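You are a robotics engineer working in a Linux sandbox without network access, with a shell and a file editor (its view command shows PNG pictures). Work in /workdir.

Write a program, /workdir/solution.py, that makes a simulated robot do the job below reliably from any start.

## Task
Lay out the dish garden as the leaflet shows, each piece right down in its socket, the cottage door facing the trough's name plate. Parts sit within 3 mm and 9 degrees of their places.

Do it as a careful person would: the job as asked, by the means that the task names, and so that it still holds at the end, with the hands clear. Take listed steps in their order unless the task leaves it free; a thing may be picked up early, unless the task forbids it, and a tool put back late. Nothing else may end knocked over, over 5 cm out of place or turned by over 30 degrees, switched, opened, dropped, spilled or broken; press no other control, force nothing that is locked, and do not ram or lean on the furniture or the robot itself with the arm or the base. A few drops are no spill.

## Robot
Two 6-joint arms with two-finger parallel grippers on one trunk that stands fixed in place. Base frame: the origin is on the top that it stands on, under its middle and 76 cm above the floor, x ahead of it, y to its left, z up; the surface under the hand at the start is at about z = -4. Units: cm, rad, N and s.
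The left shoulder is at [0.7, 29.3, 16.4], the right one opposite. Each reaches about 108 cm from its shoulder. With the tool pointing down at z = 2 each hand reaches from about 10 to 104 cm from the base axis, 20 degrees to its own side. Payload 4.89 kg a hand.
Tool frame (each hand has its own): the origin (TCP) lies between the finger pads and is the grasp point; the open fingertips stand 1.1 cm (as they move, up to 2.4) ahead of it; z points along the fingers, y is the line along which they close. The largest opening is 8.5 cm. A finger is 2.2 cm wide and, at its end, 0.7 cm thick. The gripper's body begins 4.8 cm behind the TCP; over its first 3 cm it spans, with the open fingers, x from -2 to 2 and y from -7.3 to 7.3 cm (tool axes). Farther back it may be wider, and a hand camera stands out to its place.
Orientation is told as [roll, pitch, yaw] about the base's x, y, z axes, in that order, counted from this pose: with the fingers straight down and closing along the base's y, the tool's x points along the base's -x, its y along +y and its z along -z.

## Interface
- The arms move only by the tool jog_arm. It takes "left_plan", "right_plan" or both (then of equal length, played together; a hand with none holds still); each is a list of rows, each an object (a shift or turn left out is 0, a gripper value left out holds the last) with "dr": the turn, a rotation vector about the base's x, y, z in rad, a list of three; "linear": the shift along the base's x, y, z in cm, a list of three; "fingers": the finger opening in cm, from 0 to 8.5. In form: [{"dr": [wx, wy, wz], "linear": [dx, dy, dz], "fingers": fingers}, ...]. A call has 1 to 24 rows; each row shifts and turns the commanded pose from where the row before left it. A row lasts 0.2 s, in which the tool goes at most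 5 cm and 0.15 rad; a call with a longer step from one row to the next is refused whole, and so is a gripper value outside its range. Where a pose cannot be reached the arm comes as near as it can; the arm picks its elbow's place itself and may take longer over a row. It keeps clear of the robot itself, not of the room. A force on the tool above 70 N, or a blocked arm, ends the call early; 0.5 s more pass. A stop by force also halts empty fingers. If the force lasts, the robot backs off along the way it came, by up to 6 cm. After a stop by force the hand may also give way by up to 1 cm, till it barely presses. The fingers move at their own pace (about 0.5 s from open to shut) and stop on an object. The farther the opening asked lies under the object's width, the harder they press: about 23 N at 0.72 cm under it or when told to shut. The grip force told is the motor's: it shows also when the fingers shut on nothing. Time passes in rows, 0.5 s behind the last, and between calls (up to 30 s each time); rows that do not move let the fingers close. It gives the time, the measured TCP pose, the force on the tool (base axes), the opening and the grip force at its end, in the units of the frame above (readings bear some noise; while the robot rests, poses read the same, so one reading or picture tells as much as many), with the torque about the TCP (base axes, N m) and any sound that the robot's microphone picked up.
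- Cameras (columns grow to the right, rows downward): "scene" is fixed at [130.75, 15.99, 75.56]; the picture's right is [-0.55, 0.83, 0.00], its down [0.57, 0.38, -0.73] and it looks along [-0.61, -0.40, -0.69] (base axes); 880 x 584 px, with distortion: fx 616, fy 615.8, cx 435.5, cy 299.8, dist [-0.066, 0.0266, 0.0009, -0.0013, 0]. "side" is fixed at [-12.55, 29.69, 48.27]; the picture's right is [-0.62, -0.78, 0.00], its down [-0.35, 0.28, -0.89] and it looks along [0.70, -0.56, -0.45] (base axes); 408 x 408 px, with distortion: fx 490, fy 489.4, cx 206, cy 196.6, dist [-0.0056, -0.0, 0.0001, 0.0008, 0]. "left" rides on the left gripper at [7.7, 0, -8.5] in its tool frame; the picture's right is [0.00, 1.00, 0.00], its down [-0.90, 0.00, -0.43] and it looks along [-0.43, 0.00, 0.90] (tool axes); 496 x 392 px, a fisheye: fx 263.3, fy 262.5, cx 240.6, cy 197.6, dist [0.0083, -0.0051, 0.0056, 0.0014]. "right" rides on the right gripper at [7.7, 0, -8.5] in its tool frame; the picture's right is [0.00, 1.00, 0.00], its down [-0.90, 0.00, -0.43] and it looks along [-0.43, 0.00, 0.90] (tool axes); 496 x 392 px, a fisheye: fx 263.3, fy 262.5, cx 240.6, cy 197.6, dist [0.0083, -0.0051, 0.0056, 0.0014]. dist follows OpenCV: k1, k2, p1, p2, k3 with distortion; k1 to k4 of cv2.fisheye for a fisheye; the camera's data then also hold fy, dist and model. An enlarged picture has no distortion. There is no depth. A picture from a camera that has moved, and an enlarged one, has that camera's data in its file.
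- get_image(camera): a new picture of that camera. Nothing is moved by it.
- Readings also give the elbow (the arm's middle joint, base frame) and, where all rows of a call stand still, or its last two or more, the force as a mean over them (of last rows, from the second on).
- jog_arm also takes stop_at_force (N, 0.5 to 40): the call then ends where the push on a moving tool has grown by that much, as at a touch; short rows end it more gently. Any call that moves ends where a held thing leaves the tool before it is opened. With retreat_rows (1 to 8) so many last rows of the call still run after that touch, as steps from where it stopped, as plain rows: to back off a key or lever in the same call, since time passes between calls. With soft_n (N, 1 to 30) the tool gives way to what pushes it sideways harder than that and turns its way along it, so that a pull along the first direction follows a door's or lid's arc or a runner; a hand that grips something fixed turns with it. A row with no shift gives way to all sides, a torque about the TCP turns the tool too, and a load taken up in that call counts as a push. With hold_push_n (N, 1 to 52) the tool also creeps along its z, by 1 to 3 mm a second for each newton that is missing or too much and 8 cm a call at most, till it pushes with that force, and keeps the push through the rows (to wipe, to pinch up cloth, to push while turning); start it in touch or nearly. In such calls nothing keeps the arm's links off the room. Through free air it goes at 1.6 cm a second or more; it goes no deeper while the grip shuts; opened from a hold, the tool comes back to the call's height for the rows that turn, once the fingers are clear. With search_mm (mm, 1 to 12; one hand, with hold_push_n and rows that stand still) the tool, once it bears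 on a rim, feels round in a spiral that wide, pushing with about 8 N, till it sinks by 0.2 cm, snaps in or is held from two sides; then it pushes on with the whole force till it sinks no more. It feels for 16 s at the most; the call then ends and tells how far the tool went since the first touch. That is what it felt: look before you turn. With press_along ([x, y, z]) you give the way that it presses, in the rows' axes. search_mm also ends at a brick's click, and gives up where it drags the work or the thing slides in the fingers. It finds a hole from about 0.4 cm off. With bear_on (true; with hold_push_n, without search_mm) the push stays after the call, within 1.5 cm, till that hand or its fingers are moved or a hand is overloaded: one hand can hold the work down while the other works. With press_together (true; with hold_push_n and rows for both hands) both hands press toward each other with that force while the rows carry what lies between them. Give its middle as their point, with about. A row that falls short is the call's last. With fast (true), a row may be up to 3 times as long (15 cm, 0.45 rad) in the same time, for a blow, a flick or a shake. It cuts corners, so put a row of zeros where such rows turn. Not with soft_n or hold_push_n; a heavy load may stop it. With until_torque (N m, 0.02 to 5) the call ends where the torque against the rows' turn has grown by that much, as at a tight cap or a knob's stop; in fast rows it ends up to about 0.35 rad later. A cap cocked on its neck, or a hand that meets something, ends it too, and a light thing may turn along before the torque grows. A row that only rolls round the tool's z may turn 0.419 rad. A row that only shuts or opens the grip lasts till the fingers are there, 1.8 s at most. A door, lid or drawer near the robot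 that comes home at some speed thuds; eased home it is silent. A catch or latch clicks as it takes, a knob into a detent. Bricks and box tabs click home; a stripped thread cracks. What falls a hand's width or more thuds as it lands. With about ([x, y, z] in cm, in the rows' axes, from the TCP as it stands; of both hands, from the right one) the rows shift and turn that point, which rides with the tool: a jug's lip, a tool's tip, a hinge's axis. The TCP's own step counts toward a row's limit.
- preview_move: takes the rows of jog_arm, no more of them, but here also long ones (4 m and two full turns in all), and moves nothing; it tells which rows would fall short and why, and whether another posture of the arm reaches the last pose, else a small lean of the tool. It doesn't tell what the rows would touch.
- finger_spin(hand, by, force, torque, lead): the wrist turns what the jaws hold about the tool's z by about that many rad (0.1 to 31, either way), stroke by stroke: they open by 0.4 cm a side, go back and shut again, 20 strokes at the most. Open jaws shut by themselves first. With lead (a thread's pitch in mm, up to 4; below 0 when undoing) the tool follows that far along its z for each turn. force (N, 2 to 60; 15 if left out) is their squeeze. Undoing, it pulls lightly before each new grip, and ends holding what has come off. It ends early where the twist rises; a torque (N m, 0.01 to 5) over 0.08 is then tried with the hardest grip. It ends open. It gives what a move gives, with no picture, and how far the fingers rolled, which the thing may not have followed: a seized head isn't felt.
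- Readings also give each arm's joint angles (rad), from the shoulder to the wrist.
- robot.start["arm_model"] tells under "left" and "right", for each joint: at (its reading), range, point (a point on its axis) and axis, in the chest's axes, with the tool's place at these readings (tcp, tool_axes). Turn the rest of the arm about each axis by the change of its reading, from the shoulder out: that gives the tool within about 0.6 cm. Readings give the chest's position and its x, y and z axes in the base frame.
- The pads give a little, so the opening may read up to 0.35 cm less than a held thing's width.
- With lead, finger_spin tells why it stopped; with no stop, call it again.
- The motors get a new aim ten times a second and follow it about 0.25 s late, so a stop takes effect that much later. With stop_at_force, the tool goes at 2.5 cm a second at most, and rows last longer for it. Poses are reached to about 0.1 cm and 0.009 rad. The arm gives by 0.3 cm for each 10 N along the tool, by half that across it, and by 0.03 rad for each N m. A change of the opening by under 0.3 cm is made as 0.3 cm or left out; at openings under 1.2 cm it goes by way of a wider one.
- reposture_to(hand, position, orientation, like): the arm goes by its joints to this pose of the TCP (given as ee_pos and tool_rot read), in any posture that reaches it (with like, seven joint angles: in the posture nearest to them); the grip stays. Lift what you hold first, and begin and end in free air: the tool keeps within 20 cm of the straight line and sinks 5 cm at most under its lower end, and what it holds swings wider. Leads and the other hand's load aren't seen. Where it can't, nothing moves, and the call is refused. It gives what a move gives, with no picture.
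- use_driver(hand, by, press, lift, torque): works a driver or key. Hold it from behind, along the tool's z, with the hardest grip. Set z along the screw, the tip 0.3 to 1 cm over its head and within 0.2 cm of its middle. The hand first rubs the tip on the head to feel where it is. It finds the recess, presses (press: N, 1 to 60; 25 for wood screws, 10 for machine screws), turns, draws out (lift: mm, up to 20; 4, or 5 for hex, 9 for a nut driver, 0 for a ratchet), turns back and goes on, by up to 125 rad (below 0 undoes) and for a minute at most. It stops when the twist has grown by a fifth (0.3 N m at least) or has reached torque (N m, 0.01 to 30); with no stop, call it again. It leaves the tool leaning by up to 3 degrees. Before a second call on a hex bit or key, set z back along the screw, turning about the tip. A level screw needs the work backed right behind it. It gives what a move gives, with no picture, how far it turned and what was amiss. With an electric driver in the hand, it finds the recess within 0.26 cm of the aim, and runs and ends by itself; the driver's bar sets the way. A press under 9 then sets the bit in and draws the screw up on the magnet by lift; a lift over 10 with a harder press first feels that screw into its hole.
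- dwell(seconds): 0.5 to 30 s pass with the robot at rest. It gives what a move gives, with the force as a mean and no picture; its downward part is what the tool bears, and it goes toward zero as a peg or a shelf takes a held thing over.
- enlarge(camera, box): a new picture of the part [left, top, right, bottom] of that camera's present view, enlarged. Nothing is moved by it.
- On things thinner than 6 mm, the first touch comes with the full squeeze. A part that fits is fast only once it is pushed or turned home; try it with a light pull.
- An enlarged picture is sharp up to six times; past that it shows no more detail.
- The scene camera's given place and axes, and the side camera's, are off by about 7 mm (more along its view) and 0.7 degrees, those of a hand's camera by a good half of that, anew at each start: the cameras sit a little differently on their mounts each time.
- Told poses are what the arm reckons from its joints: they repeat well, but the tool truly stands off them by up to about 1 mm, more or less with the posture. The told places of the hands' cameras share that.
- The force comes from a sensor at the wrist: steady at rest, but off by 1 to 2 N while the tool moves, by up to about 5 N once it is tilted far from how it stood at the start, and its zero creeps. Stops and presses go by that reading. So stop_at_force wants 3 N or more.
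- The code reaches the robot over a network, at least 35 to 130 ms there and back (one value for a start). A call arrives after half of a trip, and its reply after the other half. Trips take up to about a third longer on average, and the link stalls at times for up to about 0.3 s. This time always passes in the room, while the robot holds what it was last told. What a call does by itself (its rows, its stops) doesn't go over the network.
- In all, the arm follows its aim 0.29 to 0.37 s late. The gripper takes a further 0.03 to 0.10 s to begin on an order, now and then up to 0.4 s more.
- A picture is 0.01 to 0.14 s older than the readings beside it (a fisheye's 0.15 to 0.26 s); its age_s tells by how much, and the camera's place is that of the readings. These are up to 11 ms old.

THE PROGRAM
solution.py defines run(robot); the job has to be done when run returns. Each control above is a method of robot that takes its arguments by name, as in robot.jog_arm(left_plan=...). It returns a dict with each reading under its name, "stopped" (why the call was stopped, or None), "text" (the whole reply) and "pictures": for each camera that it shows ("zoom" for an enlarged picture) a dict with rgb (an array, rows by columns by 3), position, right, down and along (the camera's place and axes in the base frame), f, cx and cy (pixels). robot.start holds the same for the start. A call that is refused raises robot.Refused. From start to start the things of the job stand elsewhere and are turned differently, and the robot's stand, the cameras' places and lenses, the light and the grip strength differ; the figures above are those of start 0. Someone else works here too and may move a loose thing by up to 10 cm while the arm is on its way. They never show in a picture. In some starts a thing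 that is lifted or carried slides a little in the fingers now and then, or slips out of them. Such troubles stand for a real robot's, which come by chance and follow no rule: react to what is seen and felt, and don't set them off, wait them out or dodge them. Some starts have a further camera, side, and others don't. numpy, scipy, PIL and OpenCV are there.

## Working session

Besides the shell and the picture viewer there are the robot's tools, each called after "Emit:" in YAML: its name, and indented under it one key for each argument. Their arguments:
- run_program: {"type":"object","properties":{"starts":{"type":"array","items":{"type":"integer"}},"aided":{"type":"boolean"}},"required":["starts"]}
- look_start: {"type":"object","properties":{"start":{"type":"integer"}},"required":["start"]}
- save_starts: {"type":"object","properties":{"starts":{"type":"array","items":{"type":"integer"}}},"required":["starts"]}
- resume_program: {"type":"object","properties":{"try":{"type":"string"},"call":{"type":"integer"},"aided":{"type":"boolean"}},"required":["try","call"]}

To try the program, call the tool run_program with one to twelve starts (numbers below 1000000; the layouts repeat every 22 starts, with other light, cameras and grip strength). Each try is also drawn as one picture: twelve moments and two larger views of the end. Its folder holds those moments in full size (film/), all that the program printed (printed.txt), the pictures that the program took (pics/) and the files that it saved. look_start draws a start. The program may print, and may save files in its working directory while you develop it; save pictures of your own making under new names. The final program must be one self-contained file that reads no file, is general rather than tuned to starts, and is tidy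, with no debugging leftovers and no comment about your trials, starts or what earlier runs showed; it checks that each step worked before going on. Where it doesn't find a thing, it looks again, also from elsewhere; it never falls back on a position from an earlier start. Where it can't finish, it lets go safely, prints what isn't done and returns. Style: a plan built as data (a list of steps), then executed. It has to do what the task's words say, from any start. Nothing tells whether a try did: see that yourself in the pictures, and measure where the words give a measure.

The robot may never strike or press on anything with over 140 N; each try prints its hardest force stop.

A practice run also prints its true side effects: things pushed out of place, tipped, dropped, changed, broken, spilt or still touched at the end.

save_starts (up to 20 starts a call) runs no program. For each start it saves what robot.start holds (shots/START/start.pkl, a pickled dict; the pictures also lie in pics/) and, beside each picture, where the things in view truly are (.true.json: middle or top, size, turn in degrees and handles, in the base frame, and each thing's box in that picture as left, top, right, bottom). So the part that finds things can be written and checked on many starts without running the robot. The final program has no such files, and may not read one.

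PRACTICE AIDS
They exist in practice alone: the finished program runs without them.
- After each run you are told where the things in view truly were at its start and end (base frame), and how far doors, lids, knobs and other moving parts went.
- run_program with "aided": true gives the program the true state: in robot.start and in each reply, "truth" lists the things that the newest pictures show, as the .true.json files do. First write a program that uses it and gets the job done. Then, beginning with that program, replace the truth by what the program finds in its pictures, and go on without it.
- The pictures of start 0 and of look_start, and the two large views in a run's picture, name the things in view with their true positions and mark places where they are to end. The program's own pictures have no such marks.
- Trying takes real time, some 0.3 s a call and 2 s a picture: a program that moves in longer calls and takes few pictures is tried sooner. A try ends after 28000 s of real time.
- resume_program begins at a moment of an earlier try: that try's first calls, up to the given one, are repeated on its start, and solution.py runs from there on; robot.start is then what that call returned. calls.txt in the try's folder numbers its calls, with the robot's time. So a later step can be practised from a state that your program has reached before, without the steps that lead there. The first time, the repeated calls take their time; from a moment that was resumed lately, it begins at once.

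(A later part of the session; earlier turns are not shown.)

```bash
cd /workdir && cat src/i_finding.py src/j_moves.py
```

```text
# ---------------------------------------------------------------- finding pieces

Finding = namedtuple("Finding", "quality frame standing")
UNSEEN = Finding(0.0, None, False)
SURE, LIKELY = 0.75, 0.55
HALF_TURN = pose(rotation=spin(np.pi * Z))


def tilt_of(frame):
    return angle_between(frame[..., :3, 2], Z)


def standing_on(level, frame):
    """A prior: the piece stands upright at this level, near this pose."""
    def prior(other):
        return np.r_[other[:2, 2] / 0.004, (other[2, 3] - level) / 0.04, other[:2, 3] - frame[:2, 3]]
    return prior


def best_of(findings):
    return max([UNSEEN, *findings], key=lambda finding: finding.quality)


def facing(shape, frame, views):
    """How much better the colours suit this pose than the one half a turn on, over the cm2 where they differ."""
    total = 0.0
    for view in views:
        patch = Patch(view, carry(frame, shape.middle), shape.radius + 0.5, 0.1)
        (depths, ours), (_, theirs) = (patch.paints(shape, turned[:3, :3]) for turned in (frame, frame @ HALF_TURN))
        cells = (ours != theirs) & (np.minimum(ours, theirs) > LEAVES) & (patch.open_range > depths - 0.2)
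        if cells.any():
            (a, peak_a), (b, peak_b) = (paint_density(patch.colours[cells], paints[cells]) for paints in (ours, theirs))
            total += np.log((a / peak_a + 0.01) / (b / peak_b + 0.01)).sum() * patch.cell ** 2
    return total


class Search:
    """Looks in some views for a piece of a kind whose middle is within `span` of a spot."""

    def __init__(self, kind, views, spot, span, space):
        self.kind, self.shape, self.space, self.solids = kind, kind.shape, space, impassable(space)
        self.views = views = [replace(view, wary=True) for view in views]
        steps = np.arange(-span, span + 1e-6, 0.2)
        places = spot + np.stack(np.meshgrid(steps, steps, np.arange(-2.1, 2.2, 0.3)), axis=-1).reshape(-1, 3)
        over_table = within(carry(inv(space.room), places), TABLE_X, TABLE_Y, -0.5)
        self.places = places[over_table & (distance_to(self.solids, places, 1.0) > 0.2)]
        self.heights = self.places[:, 2] - ground_under(space.trough, self.places)
        self.patches = [Patch(view, spot, self.shape.radius + 2.0 + span, 0.2) for view in views]
        self.worths = [min(np.sqrt(view.sharpness(spot) / 40), 1) for view in views]
        size = len(self.patches[0].shown) - len(self.patches[0].grid(self.shape.radius + 0.5)) + 1
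        self.lookups = [np.clip(np.round(patch.cells(self.places)).astype(int) + size // 2, 0, size - 1) @ [1, size]
                        for patch in self.patches]

    def placed(self, rotation, count=None):
        """The score and pose of the best place for this rotation, by the paints in the first `count` views."""
        if not len(self.places):
            return -1.0, None
        agreed = counted = 0.0
        for patch, worth, lookup in zip(self.patches[:count], self.worths, self.lookups):
            score, share = patch.scores(self.shape, rotation)
            agreed, counted = agreed + (worth * score * share).ravel()[lookup], counted + (worth * share).ravel()[lookup]
        gap = np.abs(self.heights + ((self.kind.body.corners - self.shape.middle) @ rotation[2]).min())
        scores = agreed / np.maximum(counted, 0.3) - 0.08 * np.minimum(gap, 1.5)
        best = scores.argmax()
        return scores[best], pose(self.places[best] - rotation @ self.shape.middle, rotation)

    def rough(self, rotations, count):
        if len(rotations) > 100:
            rotations = sorted(rotations, key=lambda rotation: -self.placed(rotation, 1)[0])[:60]
        found = sorted((self.placed(rotation) for rotation in rotations), key=lambda entry: -entry[0])
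        return [frame for score, frame in found[:count] if score > max(0.25, found[0][0] - 0.2)]

    def settle(self, frame, standing):
        """What comes of fitting the piece's edges, starting at this pose."""
        levels = ground_under(self.space.trough, frame[:3, 3] + 0.6 * np.array([X, Y, -X, -Y]))
        level = levels[np.abs(levels - frame[2, 3]).argmin()]
        prior = standing_on(level, frame) if standing else near(frame, 0.4, 0.3, about=self.shape.middle)
        fit = refine(self.shape, frame, self.views, prior, (0.5, 0.3, 0.15))
        if self.kind.repeats == 1 and facing(self.shape, fit.frame, self.views) < 0:
            fit = fit._replace(frame=fit.frame @ HALF_TURN)
        sunk = -distance_to(self.solids, carry(fit.frame, self.kind.body.corners), 1.0).min()
        doubt = 0.3 * max(sunk - 0.4, 0)
        if not standing:
            off_rest = angle_between(self.kind.rests, fit.frame[2, :3]).min()
            doubt += 0.04 + 0.015 * tilt_of(fit.frame) + np.interp(off_rest / DEG, (6, 14), (0, 0.07))
        return Finding(quality(self.shape, fit, self.views) - doubt, fit.frame, standing)

    def standing(self):
        return best_of(self.settle(frame, True) for frame in self.rough(self.kind.upright(), 2))

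    def around(self, frame):
        """The best finding that starts from about this pose's rotation, or from one that looks alike."""
        turned = [self.placed((frame @ turn)[:3, :3])[1] for turn in [np.eye(4)] + self.kind.look_alikes()]
        return best_of(self.settle(start, False) for start in turned if start is not None)

    def upright_or_leaning(self):
        standing = self.standing()
        return best_of([standing, self.settle(standing.frame, False)]) if standing.quality > 0 else standing

    def tumbled(self):
        frames = self.rough(np.concatenate([self.kind.upright(), self.kind.tumbled()]), 6)
        best = best_of(self.settle(frame, False) for frame in frames)
        return best_of([best, self.around(best.frame)]) if best.quality > 0.35 else best


def marked_spots(view, marks, space):
    """For each of these paints, the places on the table where the view shows a patch of it, with its strength."""
    cell = 0.3
    points = carry(space.room, level_grid((TABLE_X[0] - 2, TABLE_X[1]), TABLE_Y, 0, cell))
    points[..., 2] = ground_under(space.trough, points) + 2.0
    shown = replace(view, wary=True).shows(points) & (distance_to(space.furniture(), points, 2.0) > 0.5)
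    if not shown.any():
        return {}
    colours = view.colours(view.sample(view.project(points)[0], 0.2 * np.median(view.sharpness(points[shown]))))
    spots = {}
    for mark in marks:
        like = np.float32(likeness(colours, mark) * shown)
        blobs = cv2.GaussianBlur(like, (0, 0), 0.7 / cell) - cv2.GaussianBlur(like, (0, 0), 2.5 / cell)
        peaks = (blobs > 0.12) & (blobs >= cv2.dilate(blobs, np.ones((15, 15), np.uint8)))
        spots[mark] = list(zip(blobs[peaks], points[peaks] - 0.4 * Z))
    return spots


def views_of(views, spot, count=2):
    """The views that show a spot best, each from another place."""
    probes = spot + 1.5 * np.vstack([np.eye(3), -np.eye(3)[:2], np.zeros(3)])
    ranked = sorted(((view.shows(probes).mean() ** 2 * np.sqrt(view.sharpness(spot)), index)
                     for index, view in enumerate(views)), reverse=True)
    chosen = []
    for worth, index in ranked:
        sight = views[index].eye[:3, 3] - spot
        if worth > 0.4 and all(angle_between(sight, other.eye[:3, 3] - spot) > 0.1 for other in chosen):
            chosen.append(views[index])
    return chosen[:count]


@dataclass(eq=False)
class Piece:
    """A piece of the kit: its step in the plan, its pose where that is known, and how well it is known."""
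    kind: Kind
    step: tuple = None
    frame: np.ndarray = None
    standing: bool = False
    quality: float = 0.0
    studied: bool = False
    seated: bool = False
    last_seen: np.ndarray = None
    rejected: list = field(default_factory=list)
    shunned: list = field(default_factory=list)

    @property
    def middle(self):
        return carry(self.frame, self.kind.shape.middle)

    def found(self, finding, studied=False):
        (self.quality, self.frame, self.standing), self.studied, self.seated = finding, studied, False

    def lost(self, near_spot):
        self.found(UNSEEN)
        self.last_seen = near_spot


def in_the_way(pieces, but=None):
    return [(piece.kind.shape, piece.frame) for piece in pieces if piece.frame is not None and piece is not but]


def is_taken(pieces, point):
    return any(shape.distance(carry(inv(frame), point)) < 0.5 for shape, frame in in_the_way(pieces))


def discover(pieces, new_views, other_views, space):
    """Looks through the new views for the pieces whose places aren't known, the surest first."""
    marks = {piece.kind.mark for piece in pieces if piece.frame is None}
    spots = {mark: [] for mark in marks}
    for view in new_views:
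        for mark, found in marked_spots(view.behind(in_the_way(pieces)), marks, space).items():
            spots[mark] += found
    for thorough, enough in ((False, SURE), (True, LIKELY)):
        views = [view.behind(in_the_way(pieces)) for view in new_views + other_views]
        offers = []
        for kind in dict.fromkeys(piece.kind for piece in pieces if piece.frame is None):
            for spot in [spot for spot in distinct(spots[kind.mark]) if not is_taken(pieces, spot)][:8]:
                if chosen := views_of(views, spot):
                    search = Search(kind, chosen, spot, 2.6, space)
                    offers.append((best_of([search.standing(), search.tumbled() if thorough else UNSEEN]), kind))
        for finding, kind in sorted(offers, key=lambda offer: -offer[0].quality):
            piece = next((piece for piece in pieces if piece.kind is kind and piece.frame is None), None)
            if piece and finding.quality > enough:
                middle = carry(finding.frame, kind.shape.middle)
                doubted = sum(np.linalg.norm(middle - spot) < 2 for spot, _ in piece.rejected)
                if doubted <= (finding.quality > SURE) and not is_taken(pieces, middle):
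                    piece.found(finding)
                    note("found", piece, finding)  #DBG


def distinct(spots):
    """The spots by falling strength, without those that lie by a stronger one."""
    kept = []
    for _, spot in sorted(spots, key=lambda entry: -entry[0]):
        if all(np.linalg.norm(spot - other) > 2.2 for other in kept):
            kept.append(spot)
    return kept
# ---------------------------------------------------------------- choosing how to take a piece and where to put it

# `take` is the tool's pose at the piece, `put` its pose where the piece is set down. A move's `purpose` is
# to seat the piece, to stage it on the open table for a better hold, or to fetch it there by any pinch.
Move = namedtuple("Move", "cost side pinch take put postures purpose")
NO_MOVE = Move(np.inf, *[None] * 6)
Reach = namedtuple("Reach", "costs low high")
STAGE_AIMS = [(-14, 25), (-30, 26), (2, 25)]
GOOD_MOVE, STAGING_COST = 4.0, 1.5


def top_of(solid):
    return solid.frame[2, 3] + np.abs(solid.frame[2, :3]) @ solid.half


def ceiling_at(space, point):
    """The height above which a hand or its load is free to travel near a point."""
    tops = [top_of(solid) for solid in space.tall if np.linalg.norm((solid.frame[:3, 3] - point)[:2]) < 8]
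    return max([CLUTTER_TOP] + tops) + MARGIN + 0.2


def raised(space, tools, balls):
    """Tool poses lifted straight up, till these balls that ride on the tool are free to travel."""
    lowest = (carry(tools, balls[:, :3])[..., 2] - balls[:, 3]).min(-1)
    ceiling = ceiling_at(space, tools.reshape(-1, 4, 4)[0, :3, 3])
    return shifted(tools, np.maximum(ceiling - lowest, 2.0)[..., None] * Z)


def loaded_hand_balls(kind, pinch, grip):
    """The balls of a hand and of the piece that it holds; `grip` is the piece's pose in the tool's frame."""
    return np.vstack([coarse_hand_balls(pinch.width), [*carry(grip, kind.shape.middle), kind.shape.radius - 0.6]])


def squared(kind, frame):
    """The frame of a round piece turned about its own axis so that its y is level."""
    if kind.repeats or tilt_of(frame) < 0.01:
        return frame
    return frame @ pose(rotation=spin(np.arctan2(frame[2, 1], frame[2, 0]) * Z))


def shortfall(room, least, enough):
    """A cost that is 0 from `enough` on, grows to 1 at `least`, and is infinite below."""
    return np.where(room < least, np.inf, np.clip((enough - room) / (enough - least), 0, 1))


def cheapest(moves):
    return min([NO_MOVE, *moves], key=lambda move: move.cost)


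class Planner:
    """Weighs all holds of both hands on a kind of piece, at poses where it is or might be put.

    `shunned` lists the moves that have failed; holds like theirs cost more.
    """

    def __init__(self, space, kind, others, shunned):
        self.space, self.kind, self.others, self.shunned = space, kind, others, shunned
        self.ground = placed([TABLE], space.room) + placed(TRAY, space.trough)
        self.things = space.furniture() + [
            solid for other in others for drop in (0, 1.5) for solid in placed(other.kind.bulk, shifted(other.frame, -drop * Z))]
        self.known = {}

    def reaches(self, frame):
        """For each pinch and hand, the cost and the joints of every hold in every like position of the piece."""
        key = frame.tobytes()
            self.known[key] = [self._reach(frame, holds) for holds in self.kind.holds]

    def _reach(self, frame, holds):
        tools = (frame @ self.kind.same @ holds.tools[:, None]).reshape(-1, 4, 4)
        middle, pinch = carry(frame, self.kind.body.middle), holds.pinch
        tilts = angle_between(tools[:, :3, 2], -Z)
        sight = unit(carry(tools, CAMERA_IN_TOOL[:3, 3]) - middle)
        costs = np.where(tilts < 75 * DEG, 0.4 * tilts ** 2 + 0.25 * sight[:, 2] ** 2 + np.abs(tools[:, 2, 1]), np.inf)
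        high = raised(self.space, tools, coarse_hand_balls(pinch.span))
        clear = ceiling_at(self.space, middle) - carry(frame, self.kind.shape.corners)[:, 2].min()
        high[:, 2, 3] = np.maximum(high[:, 2, 3], tools[:, 2, 3] + clear)
        joints = {side: self._joints(side, tools, high, np.isfinite(costs)) for side in SIDES}
        costs[np.isnan(joints["left"][0, :, 0]) & np.isnan(joints["right"][0, :, 0])] = np.inf
        corners = np.array([[x, sign * (pinch.width / 2 + y), fingertip(pinch.width), 0]
                            for x in (-PAD_HALF, PAD_HALF) for y in (0, 0.6) for sign in (-1, 1)])
        hand = np.vstack([hand_balls(pinch.span), LINK_BALLS[4]])
        for solids, balls, least, enough in ((self.ground, corners, 0.01, 0.3), (self.ground, hand, 0.12, 0.4),
                                             (self.things, hand, 0.25, 1.2)):
            live = np.flatnonzero(np.isfinite(costs))
            solids = [solid for solid in solids if distance_to([solid], middle, 30.0) < 30]
            gaps = distance_to(solids, carry(tools[live], balls[:, :3]), 6.0) - balls[:, 3]
            costs[live] += 0.7 * shortfall(gaps.min(1), least, enough)
        shape = (len(holds.tools), len(self.kind.same))
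        return {side: Reach((costs + self._arm_costs(side, q, np.isfinite(costs))).reshape(shape),
                            *np.nan_to_num(q).reshape(2, *shape, 6)) for side, q in joints.items()}

    @staticmethod
    def _joints(side, low, high, wanted):
        """The joints at the low and the high poses; not a number where the arm can't go from one to the other."""
        joints = np.full((2, len(low), 6), np.nan)
        (below, low_ok), (above, high_ok) = joints_for(side, low[wanted]), joints_for(side, high[wanted])
        good = low_ok & high_ok & (joint_distance(below, above) < 50) & (np.minimum(wrist_reach(below), wrist_reach(above)) > 9)
        joints[:, np.flatnonzero(wanted)[good]] = below[good], above[good]
        return joints

    def _arm_costs(self, side, joints, wanted):
        costs = np.where(wanted & np.isfinite(joints[0, :, 0]), 0, np.inf)
        for postures, least in zip(joints, (-MARGIN, 0)):
            live = np.flatnonzero(np.isfinite(costs))
            if len(live):
                q = postures[live]
                room = self.space.link_room(side, q)
                costs[live] += (0.2 * shortfall(room, least, 3.0) + 1.5 * np.maximum(-room, 0)
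                                + 0.3 * shortfall(np.minimum(q - JOINT_LOW, JOINT_HIGH - q).min(1), 0, 0.25))
        return costs

    def hop(self, start, end, purpose):
        """The cheapest move of the piece from one pose to another."""
        best, same = NO_MOVE, self.kind.same
        for holds, here, there in zip(self.kind.holds, self.reaches(start), self.reaches(end)):
            for side in SIDES:
                first, second, rows = here[side], there[side], np.arange(len(holds.tools))
                taking = first.costs + joint_distance(first.high, self.space.postures[side]) / 300
                for failed in self.shunned:
                    taking += 2.0 * (failed.side == side) * (joint_distance(first.low, failed.postures[1]) < 12)
                i = taking.argmin(1)
                leaving = second.costs + joint_distance(second.high, first.high[rows, i][:, None]) / 300
                j = leaving.argmin(1)
                costs = holds.costs + taking[rows, i] + leaving[rows, j]
                for k in np.argsort(costs)[:8]:
                    if costs[k] < best.cost:
                        postures = np.array([first.high[k, i[k]], first.low[k, i[k]], second.high[k, j[k]], second.low[k, j[k]]])
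                        move = Move(costs[k] + self._detour(side, postures), side, holds.pinch,
                                    start @ same[i[k]] @ holds.tools[k], end @ same[j[k]] @ holds.tools[k], postures, purpose)
                        best = cheapest([best, move])
        return best

    def _detour(self, side, postures):
        """A cost for the way from taking to putting, by how far the straight move would cut into the furniture."""
        return np.clip(-self.space.link_room(side, np.linspace(postures[0], postures[2], 9)).min() / 7, 0, 1.5)

    @cached_property
    def stage_spots(self):
        """Free spots on the open table, where a piece can be set down to be taken anew."""
        offsets = level_grid((-6, 6), (-2, 8), 0, 2.0).reshape(-1, 3)
        grids = [carry(self.space.room, offsets + [*aim, TABLE_Z]) for aim in STAGE_AIMS]
        return [grid[np.argmax(distance_to(self.things, grid + 1.5 * Z, 8.0) - 0.05 * np.linalg.norm(offsets, axis=1))]
                for grid in grids]

    def stagings(self, spot, upright):
        """Poses in which the piece stands, or lies, at a spot."""
        if upright:
            turns = spin(np.outer(np.arange(0, 180, 45) * DEG if self.kind.repeats else [0], Z))
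        else:
            sides = spin(np.pi / 2 * Y) @ spin(np.outer([0, np.pi / 2] if self.kind.repeats in (1, 2) else [0], Z))
            turns = (spin(np.outer(np.arange(0, 360, 45) * DEG, Z))[:, None] @ sides).reshape(-1, 3, 3)
        return [pose(spot - (self.kind.body.corners @ turn[2]).min() * Z, turn) for turn in turns]

    def way(self, start, goal, lying=True):
        """The first move of the cheapest way to the goal, by way of lying and standing on the open table if need be."""
        best = self.hop(start, goal, "seat")
        for upright in (True, False)[:1 + lying]:
            for spot in self.stage_spots:
                if best.cost < (GOOD_MOVE if best.purpose == "seat" else 2 * GOOD_MOVE + STAGING_COST):
                    return best
                for stage in self.stagings(spot, upright):
                    move = self.hop(start, stage, "stage")
                    if move.cost < best.cost:
                        onward = self.hop(stage, goal, "seat") if upright else self.way(stage, goal, False)
                        best = cheapest([best, move._replace(cost=move.cost + STAGING_COST + onward.cost)])
        return best

    def fetch(self, frame):
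        """A move that pinches the piece from any side, however it lies, and takes it to the open table."""
        corners = carry(frame, self.kind.body.corners)
        middle = np.array([*carry(frame, self.kind.body.middle)[:2], corners[:, 2].min()])
        spread = np.linalg.norm(carry(frame, self.kind.shape.corners)[:, :2] - middle[:2], axis=1).max()
        for step in (10, 2.5):
            lump = Lump(np.ptp(self.kind.body.corners, axis=0).min(), np.ptp(corners[:, 2]), min(2 * spread + 0.6, WIDEST), step)
            planner = Planner(self.space, lump, self.others, self.shunned)
            move = cheapest(planner.hop(pose(middle, spin(turn * DEG * Z)), pose(self.stage_spots[0]), "fetch")
                            for turn in np.arange(0, 15, min(step, 5)))
            if move.side:
                break
        return move

    def toward(self, frame, goal):
        move = self.way(squared(self.kind, frame), goal)
        for turn in (5, 10):
            if move.cost > 2 * GOOD_MOVE + STAGING_COST and not self.kind.repeats and tilt_of(frame) < 0.1:
                move = cheapest([move, self.way(frame @ pose(rotation=spin(turn * DEG * Z)), goal, False)])
        return move if move.side else self.fetch(frame)

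    def aside(self, frame):
        """A move that takes the piece to the open table as it is."""
        lowest = (self.kind.body.corners @ frame[2, :3]).min()
        move = cheapest(self.hop(frame, pose(spot - lowest * Z, frame[:3, :3]), "stage") for spot in self.stage_spots)
        return move if move.side else self.fetch(frame)

    def is_passable(self, move, frame):
        """Whether the arm finds its ways for a move, with the other arm at rest."""
        space, side = copy(self.space), move.side
        space.postures = {**RESTS, side: self.space.postures[side]}
        space.riding = {**self.space.riding, side: coarse_hand_balls(move.pinch.span)}
        if not space.route(side, move.postures[0], 80):
            return False
        space.postures[side], space.loaded = move.postures[0], side
        space.riding[side] = loaded_hand_balls(self.kind, move.pinch, inv(move.take) @ frame)
        return bool(space.route(side, move.postures[2], 80))

    def best(self, frame, goal=None):
        """The best passable move toward a goal, or just out of the way."""
        for _ in range(6):
            move = self.aside(frame) if goal is None else self.toward(frame, goal)
            if not move.side or self.is_passable(move, frame):
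                return move
            self.shunned.append(move)
        return NO_MOVE
```

```bash
cd /workdir && cat src/k_rig.py src/l_plan.py src/m_job.py
```

```text
# ---------------------------------------------------------------- moving and looking

class Setback(Exception):
    """Something did not go as it should; the message says what."""


ROW_SHIFT, ROW_TURN, CALL_ROWS = 4.6, 0.135, 24
STILL = {"linear": [0, 0, 0]}


def steps_between(tools):
    """For each step from one pose to the next, the share of a row's limits that it takes."""
    turns = turn_of(tools[1:, :3, :3] @ np.swapaxes(tools[:-1, :3, :3], 1, 2))
    shifts = np.diff(tools[:, :3, 3], axis=0)
    return np.maximum(np.linalg.norm(shifts, axis=1) / ROW_SHIFT, np.linalg.norm(turns, axis=1) / ROW_TURN)


class Rig:
    """The robot's controls, in terms of poses, joint paths and views."""

    def __init__(self, robot):
        self.robot, self.space = robot, Space()
        self.cameras = {name: Camera(name) for name in robot.start["pictures"]}
        self.take(robot.start)

    def take(self, reading):
        self.reading = reading
        for side in SIDES:
            self.space.postures[side] = np.delete(reading[side + "_joint angles"], 2)

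    def tool(self, side):
        axes = Rotation.from_euler("xyz", self.reading[side + "_tool_rot"]).as_matrix()
        return pose(self.reading[side + "_ee_pos"], axes @ TOOL_DOWN)

    def opening(self, side):
        return self.reading[side + "_opening"]

    def jog(self, side, rows, **options):
        """Plays rows; tells whether they ran to their end."""
        try:
            self.take(self.robot.jog_arm(**{side + "_plan": rows}, **options))
        except self.robot.Refused as refusal:
            raise Setback(f"a move was refused: {refusal}") from None
        if any("out of reach" in key for key in self.reading):
            raise Setback("a pose was out of reach")
        if "left the tool" in (self.reading["stopped"] or ""):
            raise Setback("it slipped out of the fingers")
        return not self.reading["stopped"]

    def play(self, side, tools, opening=None, **options):
        """Goes through these poses, a row each, and settles; tells whether it got to the end."""
        tools = np.concatenate([tools, tools[-1:]])
        for first in range(0, len(tools), CALL_ROWS):
            batch = [self.tool(side), *tools[first:first + CALL_ROWS]]
            rows = [{"linear": (b[:3, 3] - a[:3, 3]).tolist(), "dr": turn_of(b[:3, :3] @ a[:3, :3].T).tolist()}
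                    for a, b in zip(batch, batch[1:])]
            if opening is not None:
                rows[0]["fingers"] = float(opening)
            if not self.jog(side, rows, **options):
                return False
        return True

    def line(self, side, goal, pace):
        start = self.tool(side)
        distance, angle = apart(start, goal)
        count = int(max(distance / pace, angle / min(ROW_TURN, pace / 12))) + 1
        return between(start, goal, np.arange(1, count + 1) / count)

    def glide(self, side, goal, pace=2.0):
        """Goes straight to a pose, by `pace` cm a row."""
        if not self.play(side, self.line(side, goal, pace)):
            raise Setback(self.reading["stopped"])

    def feel(self, side, goal, pace, force):
        """Goes straight toward a pose, till the tool is pushed by that force; tells whether it got there."""
        return self.play(side, self.line(side, goal, pace), stop_at_force=force)

    def grip(self, side, opening):
        self.jog(side, [{"fingers": float(np.clip(opening, 0, WIDEST))}, STILL])

    def follow(self, side, path, opening=None):
        """Follows a joint path, more slowly with a load and where there is little room."""
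        tools = []
        for a, b in zip(path, path[1:]):
            q = np.linspace(a, b, 2 + int(joint_distance(a, b) / 0.5))
            pace = np.clip(0.4 + self.space.travel_room(side, q[1:]) / 4, 0.4, 0.6 if side == self.space.loaded else 1)
            rows = np.r_[0, np.cumsum(steps_between(tool_at(side, q)) / pace)]
            shares = np.interp(np.linspace(0, rows[-1], 2 + int(rows[-1]))[1:], rows, np.linspace(0, 1, len(q)))
            tools += list(tool_at(side, a + np.r_[shares, 1][:, None] * (b - a)))
        if not self.play(side, np.array(tools[:-1]), opening):
            raise Setback(self.reading["stopped"])

    def travel(self, side, posture, opening=None, effort=400):
        """Goes round all obstacles to a posture; tells whether there was a way."""
        path = self.space.route(side, posture, effort)
        if path:
            self.follow(side, path, opening)
        return bool(path)

    def raw_pixels(self, name, points):
        """Where points lie in a camera's own, distorted picture."""
        lens = self.robot.start["pictures"][name]
        told = self.tool(name) @ CAMERA_IN_TOOL if name in SIDES else View.of(self.cameras[name], lens).told
        local = carry(inv(told @ self.cameras[name].mount), points)
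        angle = angle_between(local, Z)[..., None]
        square = np.tan(np.minimum(angle, 1.0)) ** 2
        out = angle if name in SIDES else np.sqrt(square) * (1 + lens["dist"][0] * square + lens["dist"][1] * square ** 2)
        return unit(local[..., :2]) * out * lens["f"] + [lens["cx"], lens["cy"]]

    def look(self, name, points=None):
        """An enlarged view of these points, or of all that the camera sees; None where they are out of its sight."""
        size = np.array(self.robot.start["pictures"][name]["rgb"].shape[1::-1])
        low, high = np.zeros(2), size - 1
        if points is not None:
            pixels = self.raw_pixels(name, points)
            middle, half = (pixels.max(0) + pixels.min(0)) / 2, np.maximum(np.ptp(pixels, axis=0), size.max() / 6) / 2
            low, high = np.maximum(middle - half, low), np.minimum(middle + half, high)
            if np.any(high - low < np.minimum(half, size / 2)):
                return None
        picture = self.robot.enlarge(camera=name, box=[int(edge) for edge in (*low, *high)])["pictures"]["zoom"]
        blockers = [(TRAY_SHAPE, self.space.trough), (SCREENS, self.space.room)]
        for side in SIDES:
            blockers += arm_blockers(side, self.space.postures[side], self.tool(side), self.opening(side), side == name)
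        return View.of(self.cameras[name], picture, blockers)


def around(spot, radius):
    """Points that span a ball."""
    return spot + radius * unit([[i, j, k] for i in (-1, 0, 1) for j in (-1, 0, 1) for k in (-1, 0, 1)])


def direction(azimuth, elevation):
    return spin(azimuth * DEG * Z) @ spin(-elevation * DEG * Y) @ X
# ---------------------------------------------------------------- the plan

# The leaflet's steps, in its order. A step seats a piece on the trough or on another piece: where its foot comes
# to be, in the frame of what it goes on, and how deep it goes in. No piece is turned against the trough, whose y
# points to the name plate, as the cottage's y does to its door.
Step = namedtuple("Step", "piece on foot depth")
PLAN = [
    Step("echeveria", "trough", (-10.8, -5.6, -0.6), 1.2),
    Step("nerve plant", "trough", (-6.0, -5.5, -0.6), 1.2),
    Step("fern", "trough", (2.0, -5.5, -0.6), 1.2),
    Step("cottage", "trough", (8.7, -4.5, -0.2), 0.8),
    Step("cottage roof", "cottage", (0, 0, 3.5), 0.7),
    Step("chimney", "cottage roof", (-1.2, 0, 1.7), 1.6),
    Step("beehive", "trough", (-10.6, 0, -0.6), 1.2),
    Step("bridge", "trough", (-2.8, 1.2, -0.6), 1.2),
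    Step("well", "trough", (4.7, 1.7, -0.2), 0.8),
    Step("yellow toadstool", "trough", (-5.6, 6.2, -0.6), 1.2),
    Step("red toadstool", "trough", (11.0, 1.4, -0.6), 1.2),
    Step("fence", "trough", (3.8, 6.6, -0.6), 1.2),
    Step("fence", "trough", (10.0, 6.6, -0.6), 1.2),
    Step("lantern post", "trough", (-10.1, 5.8, -0.6), 1.2),
    Step("firebox", "lantern post", (0, 0, 3.6), 0.7),
    Step("lantern roof", "firebox", (0, 0, 1.8), 0.6),
]
# ---------------------------------------------------------------- the job

ATTEMPTS = 8
TROUGH_SIGHTS = {"left": [(150, 80), (90, 50), (180, 50), (30, 60)], "right": [(150, 45), (90, 55), (0, 70), (180, 80)]}
SURVEY_SPOTS = [(-46, -19), (-52, -3), (-48, 15), (-30, -9), (-28, 14), (-8, 17), (0, -3), (12, 17), (26, 10), (26, -7),
                (19, -19), (-45, 32), (-20, 32), (5, 32), (25, 32), (-46, -31), (22, -31)]


class Gardener:
    """Finds the pieces and seats them."""

    def __init__(self, robot):
        self.rig = Rig(robot)
        self.space = self.rig.space
        self.pieces = [Piece(KINDS[step.piece], step) for step in PLAN]
        self.side = "left"
        self.held = None

    # ---- getting about

    def use(self, side):
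        """Makes this the working arm; the other one goes to rest."""
        if side != self.side:
            self.go(RESTS[self.side])
            self.side = side

    def go(self, posture, opening=None):
        self.space.tall = [solid for piece in self.others() for solid in placed(piece.kind.bulk, piece.frame)
                           if top_of(solid) > CLUTTER_TOP]
        if not self.rig.travel(self.side, posture, opening):
            raise Setback(f"the {self.side} arm found no way")

    def others(self, but=None):
        return [piece for piece in self.pieces if piece.frame is not None and piece is not but and piece is not self.held]

    def unfold(self):
        """Brings the right elbow forward under the wall bracket."""
        lift = self.space.postures["right"][1]
        for first in np.argsort(np.abs(ELBOW_GATE[:, 1] - lift)) if lift < -0.08 else ():
            if path := self.space.route("right", ELBOW_GATE[first], effort=30):
                return self.rig.follow("right", path + list(ELBOW_GATE[first + 1:]))

    # ---- looking

    def look(self, name, spot, radius):
        view = self.rig.look(name, around(spot, radius))
        return [view] if view else []

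    def look_from(self, spot, radius, sight, distance, sides=None):
        """A list with a hand camera's view of a spot from about that direction; empty where no arm gets there."""
        for side in sides or (self.side, mate_of(self.side)):
            for posture in islice(viewing_postures(self.space, side, spot, sight, distance), 3):
                self.use(side)
                if self.rig.travel(side, posture, effort=100):
                    return self.look(side, spot, radius)
        return []

    def look_over_table(self):
        """Enlarged scene views that together cover the table."""
        views = [self.rig.look("scene", carry(self.space.trough, [[x + a, y, z] for a in (-18, 18) for y in (-26, 22) for z in (-4, 3)]))
                 for x in (-45, -17, 14)]
        return [view for view in views if view]

    def find_the_trough(self):
        """Finds the trough, and by its rings how the cameras sit."""
        for name in ["scene", *self.rig.cameras]:
            if (trough := find_trough(replace(self.rig.look(name), blockers=[]))) is not None:
                break
        else:
            raise Setback("the trough is nowhere in sight")
        self.space.trough[:] = trough
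        views = []
        for side in ("left", "right"):
            self.use(side)
            if side == "right":
                self.unfold()
            for sight in TROUGH_SIGHTS[side]:
                views += self.look_from(self.space.trough[:3, 3], 16, direction(*sight), 32, [side])
            self.go(RESTS[side])
            if side == "left":
                views += self.look("scene", self.space.trough[:3, 3], 18)
            trough = calibrate(self.space.trough.copy(), views)
            self.space.trough[:] = trough
            note("trough", trough[:3, 3], yaw_of(trough), [c.mount[:3, 3] for c in self.rig.cameras.values()])  #DBG

    def survey(self, wanted, last_seen=None):
        """Looks for the pieces that are missing, with the scene camera and then with the hands, till these are found."""
        trough = self.space.trough
        spots = list(carry(trough, [[*spot, TABLE_Z + 2] for spot in SURVEY_SPOTS]))
        if last_seen is not None:
            spots = sorted([last_seen] + spots, key=lambda spot: np.linalg.norm(spot - last_seen))
            discover(self.pieces, self.look_from(spots.pop(0), 14, direction(120, 65), 32), [], trough)
        if any(piece.frame is None for piece in wanted):
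            wide = self.look_over_table()
            discover(self.pieces, wide, [], trough)
        for spot in spots:
            if all(piece.frame is not None for piece in wanted):
                return
            discover(self.pieces, self.look_from(spot, 14, direction(120, 55), 32), wide, trough)

    def close_views(self, piece, names, spot, span=1.0):
        views = [view for name in names for view in self.look(name, spot, piece.kind.shape.radius + span)]
        return [view.behind(in_the_way(self.others(piece))) for view in views]

    def study(self, piece):
        """Looks at a piece from two sides, to tell how it lies; forgets its place if it isn't there."""
        spot, radius = piece.middle, piece.kind.shape.radius + 2.5
        outward = yaw_of(swing(X, (spot - self.space.trough[:3, 3] + [10, 30, 0]) * [1, 1, 0])) / DEG
        views = self.look("scene", spot, radius)
        eyes = []
        for azimuth, elevation in ((outward, 70), (outward + 50, 35), (outward - 50, 35), (outward + 120, 40), (outward - 120, 40)):
            if len(eyes) < 2:
                eyes += self.look_from(spot, radius, direction(azimuth, elevation), 22)
        views = [view.behind(in_the_way(self.others(piece))) for view in eyes + views]
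        finding = UNSEEN
        if views:
            search = Search(piece.kind, views, spot, 2.0, self.space.trough)
            finding = best_of([search.standing(), search.tumbled()])
        note("study", piece, finding, views=views)  #DBG
        if finding.quality < LIKELY:
            piece.false_spots.append(spot)
            finding = UNSEEN
        piece.found(finding, studied=True)

    def locate(self, piece, last_seen=None):
        """Makes sure that a piece's pose is known well enough to choose a hold."""
        for _ in range(4):
            if piece.frame is None:
                self.survey([piece], last_seen)
                if piece.frame is None:
                    break
            if piece.standing or piece.studied:
                return
            last_seen = piece.middle
            self.study(piece)
        if piece.frame is None:
            raise Setback("it is nowhere in sight")

    def confirm(self, piece):
        """Checks a piece's pose from the hand that is about to take it; tells whether it still holds."""
        views = self.close_views(piece, [self.side, "scene"], piece.middle, 1.5)
        if not views:
            return piece.studied
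        if piece.standing:
            finding = Search(piece.kind, views, piece.middle, 1.4, self.space.trough).upright_or_leaning()
            note("confirm", piece, finding, views=views)  #DBG
            good = finding.standing and finding.quality > (LIKELY if piece.studied else 0.7)
            if good:
                piece.frame = finding.frame
        else:
            agreed, count = agreement(piece.kind.shape, piece.frame, views[0])
            fit = refine(piece.kind.shape, Fit(piece.frame, np.zeros((len(views), 3))), views,
                         near(piece.frame, 0.05, 0.02, about=piece.kind.shape.middle), (0.3, 0.15))
            finding = Finding(quality(piece.kind.shape, fit, views), fit.frame, False)
            note("confirm", piece, finding, agreed, count, views=views)  #DBG
            good = count < 0.2 or finding.quality > 0.5
            if good:
                piece.frame = fit.frame
        if not good:
            piece.standing = piece.studied = False
        return good

    # ---- handling

    def support_of(self, piece):
        return next((other for other in self.pieces if other.kind.name == piece.step.on), None)

    def place_of(self, piece):
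        support = self.support_of(piece)
        base = support.frame if support else self.space.trough
        return pose(carry(base, piece.step.foot), spin(yaw_of(self.space.trough) * Z))

    def approach(self, piece):
        """Chooses a move and brings the hand over the piece; gives None if the piece isn't as it seemed."""
        planner = Planner(self.space, piece.kind, self.others(piece))
        for looked in (False, True):
            move = planner.best(piece.frame, self.place_of(piece))
            if not move.side:
                if piece.studied:
                    raise Setback("no hand can take it where it lies")
                piece.standing = False
                return None
            note("move", piece, move)  #DBG
            self.use(move.side)
            self.space.riding[move.side] = coarse_hand_balls(move.pinch.span)
            self.go(move.postures[0], move.pinch.span)
            if not looked and not self.confirm(piece):
                return None
        return move

    def pick(self, piece, move):
        """Takes the piece and lifts it; gives its pose in the tool's frame."""
        rig, side, width = self.rig, self.side, move.pinch.width
        if not rig.feel(side, move.take, 0.5, 8) and apart(rig.tool(side), move.take)[0] > 0.4:
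            raise Setback("the hand met something on its way down")
        rig.glide(side, move.take, 0.3)
        rig.grip(side, width - 1.0)
        note("gripped", rig.opening(side), width)  #DBG
        grip = inv(rig.tool(side)) @ piece.frame
        if rig.opening(side) < max(width - 0.6, 0.15):
            raise Setback("the fingers closed on nothing")
        self.held = piece
        ball = [*carry(grip, piece.kind.shape.middle), piece.kind.shape.radius - 0.6]
        self.space.riding[side] = np.vstack([coarse_hand_balls(width), ball])
        rig.glide(side, shifted(rig.tool(side), 1.8 * Z), 0.5)
        rig.glide(side, tool_at(side, move.postures[0])[0])
        return grip

    def sight_in(self, piece, grip, goal):
        """Measures the piece in the hand, and its place, in the same views."""
        tool, shape = self.rig.tool(self.side), piece.kind.shape
        frame = tool @ grip
        views = self.close_views(piece, [self.side, "scene"], carry(frame, [0, 0, 1]), 2.5)
        prior = near(frame, np.array([0.15, 0.05, 0.15]), np.array([0.015, 0.06, 0.03]), tool[:3, :3], shape.middle)
        slacks = [0.02 if view.camera.name == self.side else view.camera.slack for view in views]
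        fit = refine(shape, Fit(frame, np.zeros((len(views), 3))), views, prior, slacks=slacks)
        held = quality(shape, fit, views)
        support = self.support_of(piece)
        base_shape, base = (support.kind.shape, support.frame) if support else (RINGS, self.space.trough)
        view = replace(views[0], blockers=[b for b in views[0].blockers if b[1] is not base]).behind([(shape, fit.frame)])
        seen = refine(base_shape, Fit(base, np.zeros((1, 3))), [view],
                      near(base, np.array([0.12, 0.12, 0.05]), 0.002), (0.3, 0.15, 0.1), [0.01])
        note("sight", piece, Finding(held, fit.frame, False), "in hand", fit.frame[:3, 3] - frame[:3, 3], apart(fit.frame, frame)[1] / DEG, "base", (seen.frame @ inv(base) @ goal - goal)[:3, 3], views=views, extra=(base_shape, seen.frame, view))  #DBG
        return inv(tool) @ fit.frame, seen.frame @ inv(base) @ goal

    def insert(self, piece, grip, goal):
        rig, side, depth = self.rig, self.side, piece.step.depth
        if not rig.feel(side, shifted(goal, (depth + 0.9) * Z) @ inv(grip), 0.5, 8):
            raise Setback("the piece met something on its way down")
        grip, goal = self.sight_in(piece, grip, goal)
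        aim = goal @ inv(grip)
        rig.glide(side, shifted(aim, (depth + 0.4) * Z), 0.3)
        rig.glide(side, shifted(aim, (depth + 0.3) * Z), 0.3)
        for force in (4, 8, 8):
            rig.feel(side, shifted(aim, -1.5 * Z), 0.12, force)
            note("touch", (rig.tool(side) - aim)[:3, 3], rig.reading[side + "_force"], rig.reading["stopped"])  #DBG
            short = rig.tool(side)[2, 3] - aim[2, 3]
            if short > depth - 0.45:
                rig.jog(side, [STILL] * 3, hold_push_n=12, search_mm=4, press_along=[0, 0, -1])
                note("search", (rig.tool(side) - aim)[:3, 3], rig.reading[side + "_force"], rig.reading["text"][:600])  #DBG
        return grip

    def let_go(self, move, grip):
        rig, side, piece = self.rig, self.side, self.held
        piece.frame, self.held = rig.tool(side) @ grip, None
        rig.grip(side, move.pinch.span)
        self.rise()

    def rise(self):
        side = self.side
        self.space.riding[side] = coarse_hand_balls(self.rig.opening(side))
        self.space.tall = [solid for piece in self.others() for solid in placed(piece.kind.bulk, piece.frame)
                           if top_of(solid) > CLUTTER_TOP]
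        self.rig.glide(side, raised(self.space, self.rig.tool(side), self.space.riding[side]), 1.5)

    def check(self, piece, goal):
        """Looks whether a piece that has been let go sits in its place."""
        shape = piece.kind.shape
        views = self.close_views(piece, [self.side, "scene"], carry(goal, shape.middle))
        support = self.support_of(piece)
        fit = refine(shape, Fit(piece.frame, np.zeros((len(views), 3))), views, near(piece.frame, 0.3, 0.1))
        note("check", piece, Finding(quality(shape, fit, views), fit.frame, False), "off", (fit.frame - goal)[:3, 3], views=views)  #DBG
        piece.frame, piece.seated = fit.frame, True

    def handle(self, piece):
        """Takes a piece to its place, or a step nearer to it."""
        self.locate(piece)
        move = self.approach(piece)
        if not move:
            return
        start = piece.frame
        grip = self.pick(piece, move)
        self.go(move.postures[2])
        goal = move.put @ inv(move.take) @ start
        if move.purpose == "seat":
            grip = self.insert(piece, grip, goal)
            self.let_go(move, grip)
            self.check(piece, goal)
        else:
            self.rig.feel(self.side, shifted(goal, 0.7 * Z) @ inv(grip), 0.5, 5)
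            self.rig.feel(self.side, shifted(goal, -0.5 * Z) @ inv(grip), 0.12, 4)
            self.let_go(move, grip)
            piece.standing, piece.studied = tilt_of(goal) < 0.1, False

    def seat(self, piece):
        for _ in range(ATTEMPTS):
            try:
                self.handle(piece)
            except Setback as setback:
                note("SETBACK", piece, setback, self.rig.reading["text"][:500])  #DBG
                self.rig.grip(self.side, self.rig.opening(self.side) + 1.2)
                self.held, piece.standing, piece.studied = None, False, False
                self.rise()
            if piece.seated:
                return


def run(robot):
    gardener = Gardener(robot)
    gardener.find_the_trough()
    gardener.survey(gardener.pieces)
    for piece in gardener.pieces:
        gardener.seat(piece)
    gardener.go(RESTS[gardener.side])
```

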